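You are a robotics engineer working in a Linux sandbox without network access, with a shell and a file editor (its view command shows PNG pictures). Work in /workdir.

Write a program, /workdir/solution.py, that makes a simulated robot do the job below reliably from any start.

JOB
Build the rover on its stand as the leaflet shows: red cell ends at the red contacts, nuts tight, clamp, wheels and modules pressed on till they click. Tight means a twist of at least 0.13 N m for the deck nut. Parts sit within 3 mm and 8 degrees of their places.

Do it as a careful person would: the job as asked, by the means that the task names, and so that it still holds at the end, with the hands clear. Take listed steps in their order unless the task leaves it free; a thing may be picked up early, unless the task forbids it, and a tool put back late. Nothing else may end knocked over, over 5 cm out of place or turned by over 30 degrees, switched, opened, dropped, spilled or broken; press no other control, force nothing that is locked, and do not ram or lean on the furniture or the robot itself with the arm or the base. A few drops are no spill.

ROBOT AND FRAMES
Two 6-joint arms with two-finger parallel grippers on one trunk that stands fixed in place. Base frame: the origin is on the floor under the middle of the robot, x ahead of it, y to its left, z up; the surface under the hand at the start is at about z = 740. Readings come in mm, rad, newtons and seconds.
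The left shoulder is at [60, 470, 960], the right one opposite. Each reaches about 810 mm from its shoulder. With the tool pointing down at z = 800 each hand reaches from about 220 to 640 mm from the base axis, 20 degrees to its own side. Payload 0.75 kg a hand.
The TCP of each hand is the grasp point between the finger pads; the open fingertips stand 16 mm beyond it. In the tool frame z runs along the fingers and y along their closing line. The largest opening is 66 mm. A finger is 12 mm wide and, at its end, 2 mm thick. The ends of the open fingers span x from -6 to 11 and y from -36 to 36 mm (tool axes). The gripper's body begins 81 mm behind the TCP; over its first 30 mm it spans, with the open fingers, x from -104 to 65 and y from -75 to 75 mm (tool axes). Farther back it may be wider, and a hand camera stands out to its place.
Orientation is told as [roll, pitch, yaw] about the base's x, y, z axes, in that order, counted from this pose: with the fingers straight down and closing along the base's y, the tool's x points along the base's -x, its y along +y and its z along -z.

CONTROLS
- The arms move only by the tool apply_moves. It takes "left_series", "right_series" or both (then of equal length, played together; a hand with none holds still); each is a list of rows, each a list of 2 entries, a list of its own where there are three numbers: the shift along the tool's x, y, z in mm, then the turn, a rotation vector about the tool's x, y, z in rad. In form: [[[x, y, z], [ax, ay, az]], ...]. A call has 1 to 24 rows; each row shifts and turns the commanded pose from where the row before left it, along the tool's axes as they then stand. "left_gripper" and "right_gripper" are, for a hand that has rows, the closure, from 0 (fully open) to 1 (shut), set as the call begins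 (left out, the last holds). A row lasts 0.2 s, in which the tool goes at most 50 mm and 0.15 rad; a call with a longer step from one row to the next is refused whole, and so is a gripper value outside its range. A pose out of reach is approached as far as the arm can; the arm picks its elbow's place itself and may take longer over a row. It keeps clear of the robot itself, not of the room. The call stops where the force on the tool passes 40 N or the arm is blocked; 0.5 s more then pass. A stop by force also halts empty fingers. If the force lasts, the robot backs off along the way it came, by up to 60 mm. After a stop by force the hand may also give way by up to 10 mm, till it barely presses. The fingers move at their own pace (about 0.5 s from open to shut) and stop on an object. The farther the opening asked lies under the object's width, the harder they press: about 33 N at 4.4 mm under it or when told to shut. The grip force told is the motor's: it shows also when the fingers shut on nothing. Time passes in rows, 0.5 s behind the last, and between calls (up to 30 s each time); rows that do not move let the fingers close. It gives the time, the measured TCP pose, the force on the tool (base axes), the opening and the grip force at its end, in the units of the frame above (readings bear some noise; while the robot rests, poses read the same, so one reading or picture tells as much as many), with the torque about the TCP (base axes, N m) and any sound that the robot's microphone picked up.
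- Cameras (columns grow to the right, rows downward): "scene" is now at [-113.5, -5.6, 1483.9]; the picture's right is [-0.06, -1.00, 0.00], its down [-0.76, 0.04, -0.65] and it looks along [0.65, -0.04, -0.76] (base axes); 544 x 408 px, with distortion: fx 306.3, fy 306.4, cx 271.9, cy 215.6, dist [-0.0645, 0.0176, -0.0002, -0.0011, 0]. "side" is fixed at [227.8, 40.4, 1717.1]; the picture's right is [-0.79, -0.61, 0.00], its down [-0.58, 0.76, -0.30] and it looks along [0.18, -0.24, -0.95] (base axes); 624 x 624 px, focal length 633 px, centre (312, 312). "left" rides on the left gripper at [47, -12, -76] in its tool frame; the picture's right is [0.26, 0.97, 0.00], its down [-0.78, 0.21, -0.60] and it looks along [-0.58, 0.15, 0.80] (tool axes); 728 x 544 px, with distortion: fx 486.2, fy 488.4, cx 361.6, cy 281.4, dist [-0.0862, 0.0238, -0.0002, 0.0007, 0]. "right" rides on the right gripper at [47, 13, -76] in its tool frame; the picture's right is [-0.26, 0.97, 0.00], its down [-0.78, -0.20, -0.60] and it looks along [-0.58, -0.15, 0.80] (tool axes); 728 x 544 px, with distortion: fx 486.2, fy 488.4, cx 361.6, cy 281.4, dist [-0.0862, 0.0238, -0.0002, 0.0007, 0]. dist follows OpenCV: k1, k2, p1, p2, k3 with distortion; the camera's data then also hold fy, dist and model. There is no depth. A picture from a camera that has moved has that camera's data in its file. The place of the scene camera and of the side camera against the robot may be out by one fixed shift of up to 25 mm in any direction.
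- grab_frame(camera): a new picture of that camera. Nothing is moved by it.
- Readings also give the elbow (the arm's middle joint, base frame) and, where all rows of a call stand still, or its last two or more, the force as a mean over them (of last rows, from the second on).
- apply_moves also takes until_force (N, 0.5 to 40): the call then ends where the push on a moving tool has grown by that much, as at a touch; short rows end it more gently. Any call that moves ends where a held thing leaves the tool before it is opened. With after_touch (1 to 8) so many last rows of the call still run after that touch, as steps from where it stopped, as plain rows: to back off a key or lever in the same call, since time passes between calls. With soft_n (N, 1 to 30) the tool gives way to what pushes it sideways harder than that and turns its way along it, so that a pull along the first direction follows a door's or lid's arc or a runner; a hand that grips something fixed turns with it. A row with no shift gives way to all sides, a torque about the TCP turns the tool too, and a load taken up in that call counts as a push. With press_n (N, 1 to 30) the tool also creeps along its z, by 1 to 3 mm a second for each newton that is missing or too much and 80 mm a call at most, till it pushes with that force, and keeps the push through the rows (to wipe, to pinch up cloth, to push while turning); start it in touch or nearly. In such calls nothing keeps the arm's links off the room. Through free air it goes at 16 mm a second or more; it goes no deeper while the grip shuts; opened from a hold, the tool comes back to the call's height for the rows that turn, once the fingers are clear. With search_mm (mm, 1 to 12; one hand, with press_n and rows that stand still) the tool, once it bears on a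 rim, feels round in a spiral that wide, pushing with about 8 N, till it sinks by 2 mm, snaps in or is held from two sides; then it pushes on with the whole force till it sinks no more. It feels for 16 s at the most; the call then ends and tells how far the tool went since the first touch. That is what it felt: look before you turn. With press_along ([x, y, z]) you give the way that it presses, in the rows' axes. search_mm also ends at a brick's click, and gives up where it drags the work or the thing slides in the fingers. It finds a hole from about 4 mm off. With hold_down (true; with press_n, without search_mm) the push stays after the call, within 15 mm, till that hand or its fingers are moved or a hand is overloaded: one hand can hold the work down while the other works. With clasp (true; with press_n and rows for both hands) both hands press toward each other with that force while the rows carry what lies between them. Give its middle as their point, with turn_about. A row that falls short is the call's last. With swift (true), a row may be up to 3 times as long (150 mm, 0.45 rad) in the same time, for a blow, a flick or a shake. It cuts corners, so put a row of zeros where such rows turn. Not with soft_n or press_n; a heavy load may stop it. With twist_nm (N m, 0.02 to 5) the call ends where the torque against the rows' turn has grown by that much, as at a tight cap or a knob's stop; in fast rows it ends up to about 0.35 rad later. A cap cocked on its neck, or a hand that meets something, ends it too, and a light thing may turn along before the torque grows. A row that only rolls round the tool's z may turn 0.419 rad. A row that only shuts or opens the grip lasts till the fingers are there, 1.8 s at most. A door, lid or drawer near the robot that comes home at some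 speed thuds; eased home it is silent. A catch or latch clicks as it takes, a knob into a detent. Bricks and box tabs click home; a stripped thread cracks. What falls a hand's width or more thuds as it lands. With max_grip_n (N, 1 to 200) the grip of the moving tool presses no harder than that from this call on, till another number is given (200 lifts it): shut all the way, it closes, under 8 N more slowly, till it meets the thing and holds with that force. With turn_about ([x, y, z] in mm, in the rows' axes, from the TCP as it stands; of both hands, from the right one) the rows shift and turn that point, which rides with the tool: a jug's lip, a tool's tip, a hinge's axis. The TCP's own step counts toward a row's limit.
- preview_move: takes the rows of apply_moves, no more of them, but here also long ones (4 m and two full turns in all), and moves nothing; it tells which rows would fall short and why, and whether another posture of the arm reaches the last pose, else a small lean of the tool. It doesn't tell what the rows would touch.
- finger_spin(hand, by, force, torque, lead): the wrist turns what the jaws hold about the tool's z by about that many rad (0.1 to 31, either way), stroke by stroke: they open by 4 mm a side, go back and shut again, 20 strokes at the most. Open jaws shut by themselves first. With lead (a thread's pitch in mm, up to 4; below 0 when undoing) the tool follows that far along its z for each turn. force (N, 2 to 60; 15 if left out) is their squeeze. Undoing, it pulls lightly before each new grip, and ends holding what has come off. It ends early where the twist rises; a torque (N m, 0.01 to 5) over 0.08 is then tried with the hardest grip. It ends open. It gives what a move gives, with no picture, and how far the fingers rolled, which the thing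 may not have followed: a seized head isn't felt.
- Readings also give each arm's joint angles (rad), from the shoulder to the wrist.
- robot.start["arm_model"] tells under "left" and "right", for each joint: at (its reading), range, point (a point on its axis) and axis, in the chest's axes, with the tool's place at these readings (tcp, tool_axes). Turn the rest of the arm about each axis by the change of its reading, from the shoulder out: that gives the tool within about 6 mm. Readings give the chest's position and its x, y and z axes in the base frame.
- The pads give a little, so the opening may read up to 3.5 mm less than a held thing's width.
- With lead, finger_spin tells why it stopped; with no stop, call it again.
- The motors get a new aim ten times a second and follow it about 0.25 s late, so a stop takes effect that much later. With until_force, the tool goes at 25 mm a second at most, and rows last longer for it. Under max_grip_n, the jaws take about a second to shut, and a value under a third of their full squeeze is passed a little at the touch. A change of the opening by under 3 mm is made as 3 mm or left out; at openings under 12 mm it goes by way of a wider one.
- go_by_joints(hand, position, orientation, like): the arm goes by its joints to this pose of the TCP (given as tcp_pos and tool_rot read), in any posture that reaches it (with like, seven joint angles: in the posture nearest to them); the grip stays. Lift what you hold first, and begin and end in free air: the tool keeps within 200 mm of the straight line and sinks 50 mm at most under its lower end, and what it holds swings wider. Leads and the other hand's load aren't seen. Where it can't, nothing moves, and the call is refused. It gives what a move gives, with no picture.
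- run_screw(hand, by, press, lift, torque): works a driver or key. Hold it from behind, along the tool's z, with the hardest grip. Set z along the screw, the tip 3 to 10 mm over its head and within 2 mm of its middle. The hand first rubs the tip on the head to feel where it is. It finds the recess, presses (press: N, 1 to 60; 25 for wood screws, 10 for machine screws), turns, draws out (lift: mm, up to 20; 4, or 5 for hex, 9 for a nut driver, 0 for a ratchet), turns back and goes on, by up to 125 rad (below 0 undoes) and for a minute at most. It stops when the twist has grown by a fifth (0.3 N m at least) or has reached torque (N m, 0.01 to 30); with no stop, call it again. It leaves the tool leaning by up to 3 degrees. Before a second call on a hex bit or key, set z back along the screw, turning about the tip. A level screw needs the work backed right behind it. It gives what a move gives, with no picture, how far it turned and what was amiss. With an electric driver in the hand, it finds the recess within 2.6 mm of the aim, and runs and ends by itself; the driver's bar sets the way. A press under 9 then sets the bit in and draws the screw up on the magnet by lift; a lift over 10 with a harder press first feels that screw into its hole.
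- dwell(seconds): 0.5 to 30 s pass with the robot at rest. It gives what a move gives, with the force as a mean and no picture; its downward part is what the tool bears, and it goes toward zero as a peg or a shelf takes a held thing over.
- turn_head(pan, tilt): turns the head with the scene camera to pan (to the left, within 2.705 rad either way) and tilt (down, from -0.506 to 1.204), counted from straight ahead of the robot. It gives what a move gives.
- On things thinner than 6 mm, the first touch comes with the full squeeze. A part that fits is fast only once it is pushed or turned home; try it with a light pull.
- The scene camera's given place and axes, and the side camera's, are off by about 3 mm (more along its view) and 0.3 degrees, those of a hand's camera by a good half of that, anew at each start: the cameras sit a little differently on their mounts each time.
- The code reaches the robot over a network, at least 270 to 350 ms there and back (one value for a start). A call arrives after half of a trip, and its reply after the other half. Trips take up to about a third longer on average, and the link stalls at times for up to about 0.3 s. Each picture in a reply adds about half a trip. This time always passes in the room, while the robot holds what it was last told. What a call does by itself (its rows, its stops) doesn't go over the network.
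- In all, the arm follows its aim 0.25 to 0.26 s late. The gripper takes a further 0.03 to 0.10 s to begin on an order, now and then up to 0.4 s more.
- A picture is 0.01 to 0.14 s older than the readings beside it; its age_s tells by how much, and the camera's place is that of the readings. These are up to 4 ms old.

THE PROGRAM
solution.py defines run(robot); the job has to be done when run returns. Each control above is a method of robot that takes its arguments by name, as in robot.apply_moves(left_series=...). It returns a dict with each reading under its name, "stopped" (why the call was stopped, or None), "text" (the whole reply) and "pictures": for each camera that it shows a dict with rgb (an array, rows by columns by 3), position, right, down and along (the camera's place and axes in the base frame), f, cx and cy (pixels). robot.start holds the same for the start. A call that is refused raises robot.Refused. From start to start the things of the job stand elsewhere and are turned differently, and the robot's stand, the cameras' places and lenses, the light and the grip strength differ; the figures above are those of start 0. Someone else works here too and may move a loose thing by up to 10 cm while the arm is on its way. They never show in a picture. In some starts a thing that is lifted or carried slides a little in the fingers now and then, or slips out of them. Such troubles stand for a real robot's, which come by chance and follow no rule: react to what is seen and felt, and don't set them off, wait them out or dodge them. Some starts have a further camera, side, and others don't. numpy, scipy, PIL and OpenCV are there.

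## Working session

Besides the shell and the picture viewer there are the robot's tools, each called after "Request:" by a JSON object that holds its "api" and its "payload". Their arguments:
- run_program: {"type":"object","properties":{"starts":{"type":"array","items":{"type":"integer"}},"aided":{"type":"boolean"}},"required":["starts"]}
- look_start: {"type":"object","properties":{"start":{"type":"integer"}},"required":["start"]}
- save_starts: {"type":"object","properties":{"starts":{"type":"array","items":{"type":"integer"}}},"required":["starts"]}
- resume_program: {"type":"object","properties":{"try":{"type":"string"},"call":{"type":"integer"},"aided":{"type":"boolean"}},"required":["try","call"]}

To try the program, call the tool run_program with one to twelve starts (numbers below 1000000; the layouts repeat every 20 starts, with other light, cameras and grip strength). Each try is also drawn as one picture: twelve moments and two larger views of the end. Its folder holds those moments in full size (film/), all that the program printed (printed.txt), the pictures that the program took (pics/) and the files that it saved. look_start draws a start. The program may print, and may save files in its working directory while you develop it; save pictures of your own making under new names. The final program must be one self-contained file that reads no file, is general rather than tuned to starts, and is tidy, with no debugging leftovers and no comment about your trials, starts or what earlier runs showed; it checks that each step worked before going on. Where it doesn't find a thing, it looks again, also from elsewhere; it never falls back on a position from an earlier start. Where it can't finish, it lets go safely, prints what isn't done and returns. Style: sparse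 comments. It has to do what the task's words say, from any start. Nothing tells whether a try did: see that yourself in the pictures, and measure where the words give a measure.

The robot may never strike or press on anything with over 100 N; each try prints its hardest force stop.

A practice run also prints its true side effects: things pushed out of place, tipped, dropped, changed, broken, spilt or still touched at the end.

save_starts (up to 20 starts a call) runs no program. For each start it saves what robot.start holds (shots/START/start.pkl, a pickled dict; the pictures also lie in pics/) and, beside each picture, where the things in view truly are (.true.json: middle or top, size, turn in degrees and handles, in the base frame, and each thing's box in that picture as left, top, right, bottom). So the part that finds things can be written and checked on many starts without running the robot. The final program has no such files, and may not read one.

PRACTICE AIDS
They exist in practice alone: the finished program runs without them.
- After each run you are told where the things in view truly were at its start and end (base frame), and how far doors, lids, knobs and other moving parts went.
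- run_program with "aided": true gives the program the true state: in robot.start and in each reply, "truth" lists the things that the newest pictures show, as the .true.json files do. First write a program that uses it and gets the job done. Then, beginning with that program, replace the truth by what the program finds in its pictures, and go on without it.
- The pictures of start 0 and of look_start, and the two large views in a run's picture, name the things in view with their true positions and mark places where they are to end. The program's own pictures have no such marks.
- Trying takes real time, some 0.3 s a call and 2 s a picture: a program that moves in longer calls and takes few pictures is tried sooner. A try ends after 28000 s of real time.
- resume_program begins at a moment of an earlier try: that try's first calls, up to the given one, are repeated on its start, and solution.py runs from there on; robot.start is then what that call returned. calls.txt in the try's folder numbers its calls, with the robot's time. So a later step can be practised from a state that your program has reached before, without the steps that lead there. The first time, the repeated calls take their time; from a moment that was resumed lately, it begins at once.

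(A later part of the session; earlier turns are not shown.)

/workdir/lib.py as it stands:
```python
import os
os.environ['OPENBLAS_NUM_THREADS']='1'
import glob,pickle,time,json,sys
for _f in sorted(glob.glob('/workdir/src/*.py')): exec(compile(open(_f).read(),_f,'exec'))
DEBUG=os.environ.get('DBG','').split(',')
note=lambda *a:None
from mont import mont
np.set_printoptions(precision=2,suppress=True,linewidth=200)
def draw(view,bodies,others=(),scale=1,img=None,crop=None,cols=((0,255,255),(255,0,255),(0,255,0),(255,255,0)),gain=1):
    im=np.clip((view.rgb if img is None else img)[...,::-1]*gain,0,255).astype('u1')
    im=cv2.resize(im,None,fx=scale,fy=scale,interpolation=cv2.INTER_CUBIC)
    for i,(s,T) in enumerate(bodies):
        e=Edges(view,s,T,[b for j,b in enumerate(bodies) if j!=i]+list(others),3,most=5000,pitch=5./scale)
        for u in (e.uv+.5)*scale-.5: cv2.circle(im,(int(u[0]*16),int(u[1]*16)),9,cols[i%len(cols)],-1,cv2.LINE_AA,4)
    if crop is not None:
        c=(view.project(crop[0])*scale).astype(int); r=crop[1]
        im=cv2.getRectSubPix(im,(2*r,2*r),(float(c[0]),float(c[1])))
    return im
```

Request:
{"api": "run_program", "payload": {"starts": [9,31], "aided": true}}

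```text
start 9: the program ran to its end; ended at 497 s after 283 calls; force stops 0; side effects: rover cell1 is still touched; picture: runs/019_start9/film.png
truly, at the start (base frame, mm): gear motor middle [396.0, 9.0, 759.0], turned 167.0 degrees; rover cell middle [476.0, 10.0, 757.0], turned 13.0 degrees; gear motor middle [396.0, -289.0, 759.0], turned 13.0 degrees; rover cell middle [516.0, 10.0, 757.0], turned -167.0 degrees; deck spacer middle [535.0, -352.0, 765.0], turned -50.0 degrees; deck spacer middle [421.0, -536.0, 757.0], turned 98.0 degrees; deck spacer middle [497.0, -356.0, 765.0], turned -162.0 degrees; deck spacer middle [398.0, -500.0, 757.0], turned -52.0 degrees; rover deck middle [433.0, 135.0, 772.0], turned -90.0 degrees; rover wheel middle [322.0, 2.0, 774.0], turned 69.0 degrees; rover wheel middle [322.0, -282.0, 774.0], turned 114.0 degrees; motor clamp middle [516.0, -281.0, 753.0], turned -49.0 degrees; deck nut middle [338.0, -389.0, 754.0], turned 6.0 degrees; deck nut middle [393.0, -408.0, 754.0], turned -38.0 degrees; deck nut middle [277.0, -333.0, 754.0], turned 11.0 degrees; deck nut middle [290.0, -409.0, 754.0], turned 85.0 degrees
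truly, at the end (base frame, mm): gear motor middle [440.0, -90.0, 789.0], turned -91.0 degrees; rover cell middle [391.0, -140.0, 787.0], turned -177.0 degrees; gear motor middle [440.0, -189.0, 783.0], turned 50.0 degrees; rover cell middle [517.0, 9.0, 779.0], turned -153.0 degrees; deck spacer middle [536.0, -352.0, 765.0], turned -50.0 degrees; deck spacer middle [421.0, -536.0, 757.0], turned 98.0 degrees; deck spacer middle [498.0, -356.0, 765.0], turned -162.0 degrees; deck spacer middle [398.0, -500.0, 757.0], turned -52.0 degrees; rover deck middle [433.0, 135.0, 772.0], turned -90.0 degrees; rover wheel middle [309.0, -253.0, 758.0], turned -102.0 degrees; rover wheel middle [457.0, -233.0, 756.0], turned 91.0 degrees; motor clamp middle [456.0, -165.0, 802.0], turned 88.0 degrees; deck nut middle [339.0, -389.0, 754.0], turned 6.0 degrees; deck nut middle [394.0, -408.0, 754.0], turned -38.0 degrees; deck nut middle [278.0, -333.0, 754.0], turned 11.0 degrees; deck nut middle [291.0, -409.0, 754.0], turned 85.0 degrees

start 31: the program ran to its end; ended at 554 s after 323 calls; force stops 0; side effects: none; picture: runs/019_start31/film.png
truly, at the start (base frame, mm): gear motor middle [396.0, 159.0, 759.0], turned 167.0 degrees; rover cell middle [476.0, 160.0, 757.0], turned 8.0 degrees; gear motor middle [396.0, -139.0, 759.0], turned 13.0 degrees; rover cell middle [516.0, 160.0, 757.0], turned -172.0 degrees; deck spacer middle [499.0, -204.0, 765.0], turned -108.0 degrees; deck spacer middle [461.0, -399.0, 757.0], turned 30.0 degrees; deck spacer middle [516.0, -265.0, 765.0], turned -38.0 degrees; deck spacer middle [434.0, -254.0, 765.0], turned -9.0 degrees; rover deck middle [433.0, 285.0, 772.0], turned -90.0 degrees;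 rover wheel middle [322.0, 152.0, 774.0], turned 69.0 degrees; rover wheel middle [322.0, -132.0, 774.0], turned 113.0 degrees; motor clamp middle [494.0, -131.0, 753.0], turned 127.0 degrees; deck nut middle [362.0, -200.0, 754.0], turned -90.0 degrees; deck nut middle [313.0, -379.0, 746.0], turned 177.0 degrees; deck nut middle [280.0, -203.0, 754.0], turned 119.0 degrees; deck nut middle [295.0, -310.0, 754.0], turned -5.0 degrees
truly, at the end (base frame, mm): gear motor middle [447.0, 35.0, 796.0], turned -89.0 degrees; rover cell middle [399.0, 3.0, 781.0], turned -118.0 degrees; gear motor middle [446.0, -50.0, 783.0], turned 85.0 degrees; rover cell middle [370.0, 3.0, 789.0], turned 5.0 degrees; deck spacer middle [506.0, -211.0, 765.0], turned -108.0 degrees; deck spacer middle [461.0, -399.0, 757.0], turned 30.0 degrees; deck spacer middle [523.0, -272.0, 765.0], turned -38.0 degrees; deck spacer middle [441.0, -262.0, 765.0], turned -9.0 degrees; rover deck middle [442.0, 278.0, 772.0], turned -90.0 degrees; rover wheel middle [413.0, -127.0, 756.0], turned 42.0 degrees; rover wheel middle [462.0, -65.0, 778.0], turned 82.0 degrees; motor clamp middle [456.0, -15.0, 809.0], turned -87.0 degrees; deck nut middle [369.0, -207.0, 754.0], turned -91.0 degrees; deck nut middle [313.0, -379.0, 746.0], turned 177.0 degrees; deck nut middle [286.0, -209.0, 754.0], turned 118.0 degrees; deck nut middle [300.0, -316.0, 754.0], turned -6.0 degrees
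```

```bash
cd /workdir && sed -n '/saved s /,/saved 2 /p' runs/019_start9/out.txt | cut -c1-170
```

```text
 39 == saved s call 39 real 45 cpu 20
 39 plan motor right True (np.float64(1.251423153347334), 0) [ 0.17  0.   -0.98] [ 0.17 -0.   -0.98] [ 44.09 -40.01  35.1 ] [-17.51   0.    19.73]
 42     look 533 0.84 421 0.47 [ 0.03 -0.02  0.    0.   -0.    0.84]
 42 review motor True 0.67 [-0.08  0.07 -0.01  0.   -0.    0.  ]
 44     look 592 0.86 136 0.74 [ 0.01 -0.1   0.    0.   -0.    0.13]
 44 review motor True 0.81 [ 0.02  0.07  0.07  0.    0.   -0.  ]
 49 at grasp [ 0.11 -0.03 -0.05 -0.01 -0.    0.01] [-1.9 -1.5  1.4]
 50 width 18.9 20
 53     look 108 0.88 744 0.62 [ 0.03  0.07  0.    0.   -0.    0.12]
 53 load 110 0.43 0.45 [ 0.02 -0.1   0.17  0.8  -6.96  0.13] [  0.35  -0.14  -0.03   2.   -34.34   1.28]
 56     look 77 0.88 820 0.60 [-0.01 -0.09  0.    0.   -0.    0.26]
 56 load 110 0.43 0.50 [ 0.   -0.13  0.17  0.73 -7.04 -0.11] [  0.47  -0.14  -0.16   1.82 -26.73   2.18]
 57   in 17.0 17.11 [-0.05  0.17  0.  ] [0.5 0.2 1.8]
 58   in 14.7 14.28 [-0.13  0.18  0.  ] [-0.8 -0.2  1.5]
 59   in 12.5 12.56 [-0.27 -0.65  0.  ] [-0.5 -1.2  1.9]
 60   in 10.0 10.50 [-0.01 -0.26  0.  ] [-0.8 -0.2  1.5]
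 61   push 0.0 8.33 [ 0.69 -0.46  0.  ] [ 2.3  1.3 -0.2]
 62   push 0.0 7.23 [ 0.12 -1.56  0.  ] [-4.6 -3.6  0.8]
 63   push 0.0 6.70 [ 0.56 -0.29  0.  ] [-2.3 -1.2  4.6]
 64   push 2.0 4.71 [-0.1  -1.05  0.  ] [-1.4 -2.   2.1]
 65   push 2.0 1.43 [-0.58 -0.14  0.  ] [1.  0.4 2.4]
 66   push 2.0 -0.61 [-0.98 -0.07  0.  ] [-2.4 -2.1  2.6]
 67   push 2.0 -0.55 [-0.23  0.7   0.  ] [-1.1 -1.   6.7]
 68   push 4.0 -0.73 [-0.08  0.64  0.  ] [-2.6 -3.1  6.8]
 69     look 11 0.66 726 0.54 [ 0.6  -0.22 -0.    0.   -0.    0.27]
 69 load 110 0.44 0.54 [-0.06 -0.15  0.25  0.79 -9.16 -0.48] [  0.9   -0.15  -0.57   1.93 -54.76   1.67]
 69 seated (np.float64(-0.375837116267725), array([-0.12,  0.37,  0.  ]))
 74     look 260 0.87 900 0.61 [ 0.5 -0.3 -0.   0.  -0.   0.1]
 74 inspect (141, np.float64(0.49), array([ 0.32,  0.16, -0.08, -0.74, -2.65,  0.93])) (140, np.float64(0.55), array([  0.48,   0.2 ,  -1.43, -19.68, -15.04,  -3.99]))
 74 DONE motor
 74 == saved 0 call 74 real 73 cpu 25
 74 plan motor right True (np.float64(1.3827593892563805), 0) [ 0.17 -0.   -0.98] [ 0.17  0.   -0.98] [44.49 39.7  35.1 ] [-17.51   0.   -19.73]
 76     look 464 0.87 145 0.57 [ 0.52 -0.26 -0.    0.   -0.    0.9 ]
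 76 review motor True 0.72 [ 0.02 -0.07  0.01  0.   -0.    0.  ]
 78     look 567 0.88 62 0.50 [ 0.45 -0.14 -0.    0.   -0.    0.42]
 78 review motor True 0.72 [ 0.03 -0.05  0.03  0.    0.    0.  ]
 83 at grasp [ 0.36 -0.4  -0.24 -0.   -0.    0.  ] [-4.4 -6.6  0.6]
 84 width 18.9 20
 87     look 285 0.84 415 0.50 [ 0.46 -0.2  -0.    0.   -0.   -0.64]
 87 load 113 0.51 0.60 [ -0.28  -0.37   0.43   1.04 -13.63   0.75] [ -0.16  -0.45   0.58   3.79 -34.57   0.88]
 90     look 253 0.84 396 0.53 [ 0.49 -0.24 -0.    0.   -0.   -0.24]
 90 load 113 0.49 0.60 [ -0.33  -0.43   0.54   1.51 -15.48   1.36] [ -0.21  -0.53   0.73   4.48 -37.92   2.57]
 91   in 17.0 17.36 [-0.08 -0.25  0.  ] [0.  0.8 1.3]
 92   in 14.7 13.78 [-0.51 -0.48  0.  ] [ 0.8 -0.2  1.6]
 93   in 12.5 12.43 [-0.24 -0.12  0.  ] [0.8 1.  2.6]
 94   in 10.0 10.37 [-0.35  0.43  0.  ] [1.  0.5 0.2]
 95   push 0.0 8.94 [-1.21  0.32  0.  ] [-3.4 -2.6 -0.5]
 96   push 0.0 8.33 [-0.97  0.7   0.  ] [1.2 1.7 1.4]
 97   push 2.0 6.86 [-0.57  1.28  0.  ] [0.6 1.4 1.2]
 98   push 2.0 4.39 [-1.11  0.49  0.  ] [-1.4 -1.3  0.7]
 99   push 2.0 0.91 [-1.59  0.23  0.  ] [-0.2  0.4  1.8]
100   push 2.0 -0.65 [-1.32  0.3   0.  ] [2.1 1.8 2.5]
101   push 2.0 -0.78 [-1.11  0.44  0.  ] [-3.3 -1.4  6.3]
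102   push 4.0 -0.91 [-1.02  0.49  0.  ] [-4.4 -4.   6.1]
103     look 151 0.87 370 0.61 [ 0.49 -0.31 -0.    0.   -0.   -0.57]
103 load 96 0.43 0.57 [ -0.28  -0.28   0.33   0.06 -15.78   1.26] [  0.63  -0.17  -0.44   0.87 -73.47  -3.74]
103 seated (np.float64(-0.2764525414789105), array([-0.63,  0.04,  0.  ]))
108     look 466 0.86 766 0.62 [ 0.52 -0.34  0.    0.   -0.   -0.45]
108 inspect (115, np.float64(0.54), array([0.27, 0.3 , 0.04, 2.3 , 2.57, 0.51])) (115, np.float64(0.51), array([ 0.27,  0.43, -0.55, 17.5 ,  7.01,  7.91]))
108 DONE motor
108 == saved 1 call 108 real 97 cpu 29
108 plan clamp right True (np.float64(1.4887218986653872), 0) [ 0. -0. -1.] [ 0.  0. -1.] [44.57 -0.36 51.1 ] [ -0.   -3.3 -13. ]
110     look 439 0.76 900 0.54 [ 0.57 -0.54 -0.    0.   -0.   -1.03]
110 review clamp True 1.14 [-0.01 -0.06 -0.09 -0.    0.   -0.  ]
112     look 225 0.85 852 0.51 [ 0.63 -0.62 -0.    0.   -0.   -1.43]
112 review clamp True 1.04 [-0.02  0.05 -0.05  0.   -0.   -0.  ]
117 at grasp [-0.28 -0.02  0.47 -0.01 -0.    0.01] [ 0.8 -0.2  1.7]
118 width 12.8 14.1
122     look 141 0.84 577 0.56 [ 0.43 -0.5   0.    0.   -0.    0.75]
122 load 78 0.60 0.64 [-0.54  0.09 -0.18  0.79  1.82  1.59] [-0.74  0.08 -0.48  3.17 -3.58  3.01]
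125     look 123 0.85 404 0.53 [ 0.48 -0.55 -0.    0.   -0.    0.67]
125 load 78 0.58 0.61 [-0.62  0.12 -0.2   0.58  2.06  1.63] [-0.78  0.1  -0.44  2.33 -2.87  3.36]
126   in 10.5 10.80 [ 0.07 -0.04  0.  ] [1.7 0.2 1.2]
127   in 8.2 7.77 [-0.4 -0.1  0. ] [-0.8  0.3  2.1]
128   in 6.0 5.43 [0.11 0.36 0.  ] [0.2 1.3 1.3]
129   in 3.5 3.05 [-0.22  0.04  0.  ] [0.6 0.1 1.1]
130   push 0.0 1.94 [-0.18  0.32  0.  ] [2.1 1.2 3.7]
131   push 0.0 1.66 [0.5 0.9 0. ] [ 0.8  1.  10.5]
132   push 5.0 1.61 [0.33 0.83 0.  ] [-4.6 -3.9  9.7]
133   push 10.0 1.54 [0.45 0.81 0.  ] [-1.5 -0.6 13.5]
134   push 15.0 1.22 [0.47 0.89 0.  ] [-3.  -2.8 18.8]
135   >> apply_moves None ['heard: snap']
135   push 20.0 0.30 [0.11 0.52 0.  ] [-2.1 -2.3 26.1]
136     look 118 0.69 273 0.49 [ 0.75 -0.55 -0.    0.   -0.    0.85]
136 load 78 0.52 0.50 [-0.6   0.07 -0.24  1.11  3.25  0.85] [-0.33  0.23 -1.19  5.59 12.91  5.3 ]
136 seated (np.float64(0.5602265189707865), array([0.2 , 0.32, 0.  ]))
141     look 900 0.72 725 0.58 [ 0.46 -0.43 -0.    0.   -0.    0.75]
141 inspect (243, np.float64(0.53), array([-0.05, -0.11, -0.28, -0.15,  5.32, -2.26])) (238, np.float64(0.79), array([ -0.26,   0.87,  -2.91, -30.86,  41.67,   1.33]))
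141 FAILED clamp
141 == saved 2 call 141 real 124 cpu 32
```

```bash
cd /workdir && sed -n '/saved 2 /,/saved 4 /p' runs/019_start9/out.txt | grep -v " look \| load " | cut -c1-150; ./py show.py 019_start9 141 -z 1.5 -r 300 -n -a 44 0 50; grep -c . runs/019_start31/out.txt; grep ">>\|DONE\|FAILED\|STOPP\|MOVED" runs/019_start31/out.txt
```

```text
141 == saved 2 call 141 real 124 cpu 32
143 review wheel True 0.71 [-0.06  0.05 -0.02 -0.   -0.    0.  ]
143 sides [[454, 861], [447, 787]] [-0.  1. -0.]
143 plan wheel right True (np.float64(0.31090390752433494), 0) [-0.    0.34 -0.94] [-0.    0.34 -0.94] [ 44.86 -65.74  35.04] [ 8.27  0.   -6.52]
145 review wheel True 0.71 [ 0.01 -0.    0.04 -0.   -0.    0.  ]
145 sides [[456, 862, 832], [449, 787, 831]] [-0.  1. -0.]
147 review wheel True 0.86 [-0.03 -0.01  0.   -0.   -0.   -0.  ]
147 sides [[864, 831, 781], [789, 831, 781]] [-0.  1. -0.]
152 at grasp [ 0.45  0.59  0.3  -0.01  0.    0.01] [-3.  -0.8  2.2]
153 width 50.6 51.5
156 host 17 0.30 [-0.01  0.27  0.01 -0.06  0.   -0.05]
159 host 105 0.19 [ 0.03  0.16 -0.   -0.2   0.04 -0.99]
160   in 14.3 14.06 [-0.01  0.   -0.41] [-3.4 -2.4  0.9]
161   in 12.0 12.56 [0.5  0.   0.44] [-4.7 -2.2  0.8]
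162   in 9.8 10.14 [-0.1   0.    0.51] [-3.5 -1.2  0.7]
163   in 7.3 8.23 [0.65 0.   0.06] [-4.  -1.6  0.5]
164   push 2.0 5.77 [-0.9   0.    0.37] [-1.3 -1.2 -0.9]
165   push 0.0 5.09 [-0.1   0.    1.11] [-3.4 -1.  -0.5]
166   push 5.0 1.54 [-0.34  0.    2.02] [-2.6 -1.6  1.2]
167   push 5.0 0.04 [0.28 0.   2.23] [-4.9 -4.6  0.3]
168   push 5.0 -0.47 [0.49 0.   1.92] [-0.5 -3.2 -1.6]
169   push 10.0 -0.73 [0.84 0.   2.18] [-3.5 -7.4 -0.8]
170   push 15.0 -0.91 [0.78 0.   2.39] [-11.1 -11.8  -1.7]
171   push 20.0 -1.10 [0.73 0.   2.77] [-10.9 -13.9  -3.5]
172   push 25.0 -1.63 [0.94 0.   3.19] [ -7.1 -13.7  -3.7]
173   >> apply_moves None ['heard: snap']
173   push 30.0 -2.71 [0.96 0.   3.64] [ -8.5 -15.3  -5.3]
174 host 141 0.39 [-0.55  1.99  0.8  13.25 -0.8   6.18]
174 seated (np.float64(0.8436109782291368), array([0.86, 0.  , 3.41]))
179 host 74 0.46 [ 1.17 -2.87 -0.31 -2.12 -1.57  1.81]
179 inspect (119, np.float64(0.75), array([-0.18, -0.19,  0.36, -1.26,  6.15,  0.  ])) (118, np.float64(0.79), array([-0.4 , -0.22,  0.66, -3.15, 20.7
179 DONE wheel
179 == saved 3 call 179 real 156 cpu 36
182 review wheel True 0.65 [ 0.17 -0.1   0.04 -0.   -0.    0.  ]
182 sides [[688, 385, 922], [661, 386, 846]] [ 0. -1.  0.]
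182 plan wheel left True (np.float64(1.1159004738352931), 0) [ 0.   -0.64 -0.77] [ 0.2  -0.64 -0.75] [44.1  65.64 35.28] [ 5.54  0.   -8.96]
184 review wheel True 0.77 [ 0.05  0.08 -0.18  0.   -0.    0.  ]
184 sides [[388, 921, 853], [389, 844, 799]] [ 0. -1. -0.]
186 review wheel True 0.85 [ 0.08 -0.02 -0.03 -0.    0.   -0.  ]
186 sides [[921, 851, 699], [844, 796, 670]] [ 0. -1. -0.]
191 at grasp [ 0.01  0.52  0.15  0.    0.   -0.01] [-1.6  2.8  1.9]
192 width 50.6 51.5
195 host 22 0.06 [-0.01 -0.01  0.   -0.    0.   -0.12]
198 host 0 0.00 [ 0.  0.  0. -0. -0. -0.]
199   in 14.3 8.61 [ 2.56  0.   -1.31] [-1.7  3.2  0.5]
200   in 12.0 6.91 [3.22 0.   1.67] [-2.1  1.9  0.4]
201   in 9.8 7.49 [1.93 0.   0.76] [-0.7 -0.2 -1.2]
202   in 7.3 6.79 [2.41 0.   1.81] [ 0.  -0.2 -0.5]
203   push 0.0 6.03 [4.03 0.   3.27] [ 1.1 -0.7  0.1]
204   push 5.0 2.51 [6.33 0.   9.56] [-3.6  4.2  0.7]
205   push 5.0 2.08 [ 7.1   0.   10.64] [-6.4  8.6  0.6]
206   push 10.0 1.72 [ 7.84  0.   11.52] [-7.5 12.3  0.4]
207   push 15.0 1.01 [ 9.13  0.   12.85] [-7.7 15.3  0.5]
208   push 20.0 0.99 [10.75  0.   14.43] [-7.6 16.  -2.5]
209   push 25.0 0.55 [12.34  0.   16.1 ] [-10.2  20.8   0.1]
210   >> apply_moves None ['heard: pop']
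210   push 30.0 -3.63 [14.28  0.   22.22] [-10.5  21.5   1.1]
211   push 30.0 -5.63 [15.77  0.   26.12] [-12.   23.7  -1.6]
212   push 30.0 -31.58 [ 1.82  0.   46.84] [-3.4  3.  -0.1]
213   >> apply_moves None ['heard: pop']
213   push 30.0 -61.11 [-17.02   0.    74.06] [-3.9  5.1  0.5]
214   push 30.0 -89.09 [-38.     0.   101.81] [-4.1  6.1 -0.1]
215   push 30.0 -115.28 [-61.41   0.   128.38] [-5.1  6.9 -1.2]
216   push 30.0 -138.45 [-85.85   0.   151.67] [-3.3  7.1 -0.7]
217   push 30.0 -153.35 [-114.77    0.    154.57] [ 1.5 -3.3 -0.9]
218   push 30.0 -163.85 [-142.11    0.    150.26] [ 1.6 -3.  -0.8]
219 host 0 0.00 [ 0.  0.  0. -0. -0. -0.]
219 seated (np.float64(-163.36499296866583), array([-141.79,    0.  ,  147.57]))
221   >> apply_moves None ['heard: thud']
224 host 15 0.02 [-0.01 -0.02 -0.   -0.    0.    0.16]
224 inspect (129, np.float64(0.01), array([-0.02,  0.  ,  0.11, -0.18, -1.27,  0.  ])) (270, np.float64(0.09), array([ 181.07,   95.63,  170.26,  -40.
224 FAILED wheel
224 == saved 4 call 224 real 197 cpu 40
296
 44 MOVED the motor had moved
 78 DONE motor
112 DONE motor
141   >> apply_moves None ['heard: snap']
147 DONE clamp
183   >> apply_moves None ['heard: snap']
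189 FAILED wheel
225   >> apply_moves None ['heard: pop']
236 FAILED wheel
278 FAILED cell
323 FAILED cell
```

View /workdir/tmp/m.png

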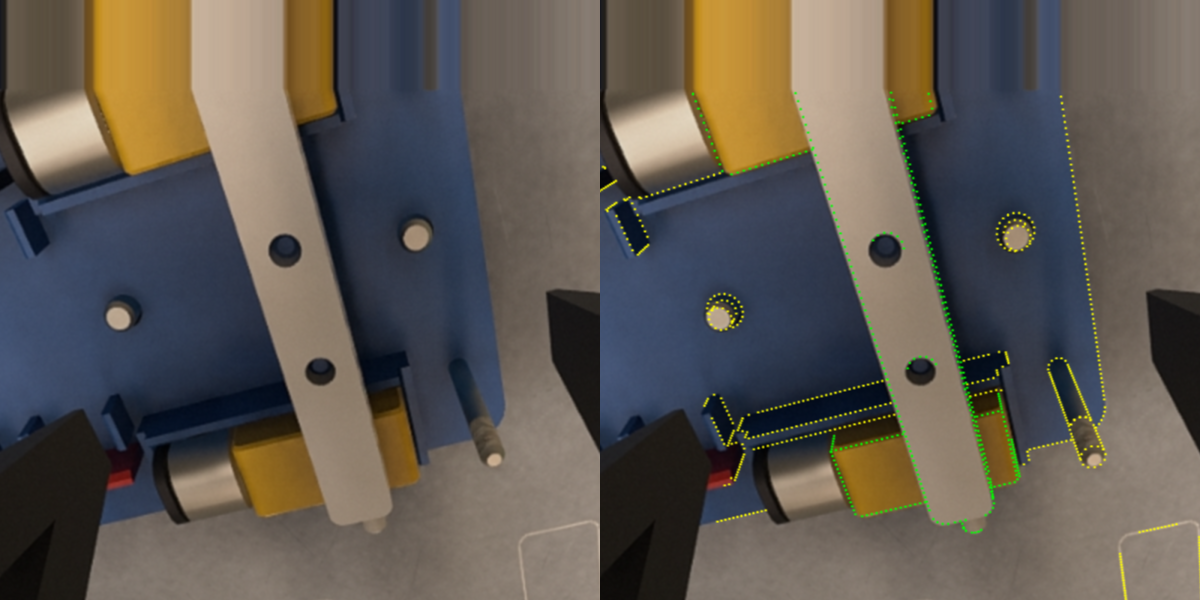

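```bash
cd /workdir; ls; wc -l src/*.py exp/*.py; cat build.py
```

```text
ba.py
build.py
cal.py
exp
lib.py
models.py
mont.py
parts.py
pics
py
runs
shots
show.py
solution.py
src
start0
sub.py
tmp
   132 src/a_geom.py
   153 src/b_shape.py
   236 src/c_vision.py
   227 src/d_arm.py
   158 src/e_kit.py
   303 src/f_world.py
   226 src/g_plan.py
   200 src/h_bench.py
   293 src/i_work.py
    53 exp/base.py
    52 exp/dev.py
    17 exp/e1.py
    12 exp/e2.py
    37 exp/e3.py
    41 exp/e4.py
    29 exp/e5.py
    12 exp/r1.py
    18 exp/r2.py
    35 exp/s1.py
    26 exp/s2.py
    28 exp/s3.py
    16 exp/s4.py
    26 exp/s5.py
    20 exp/s6.py
    13 exp/v1.py
  2363 total
import glob,sys
def source(extra=()):
    return ''.join(open(f).read() for f in sorted(glob.glob('/workdir/src/*.py'))+list(extra))
if __name__=='__main__':
    open('/workdir/solution.py','w').write(source(sys.argv[1:]).rstrip()+'\n')
```

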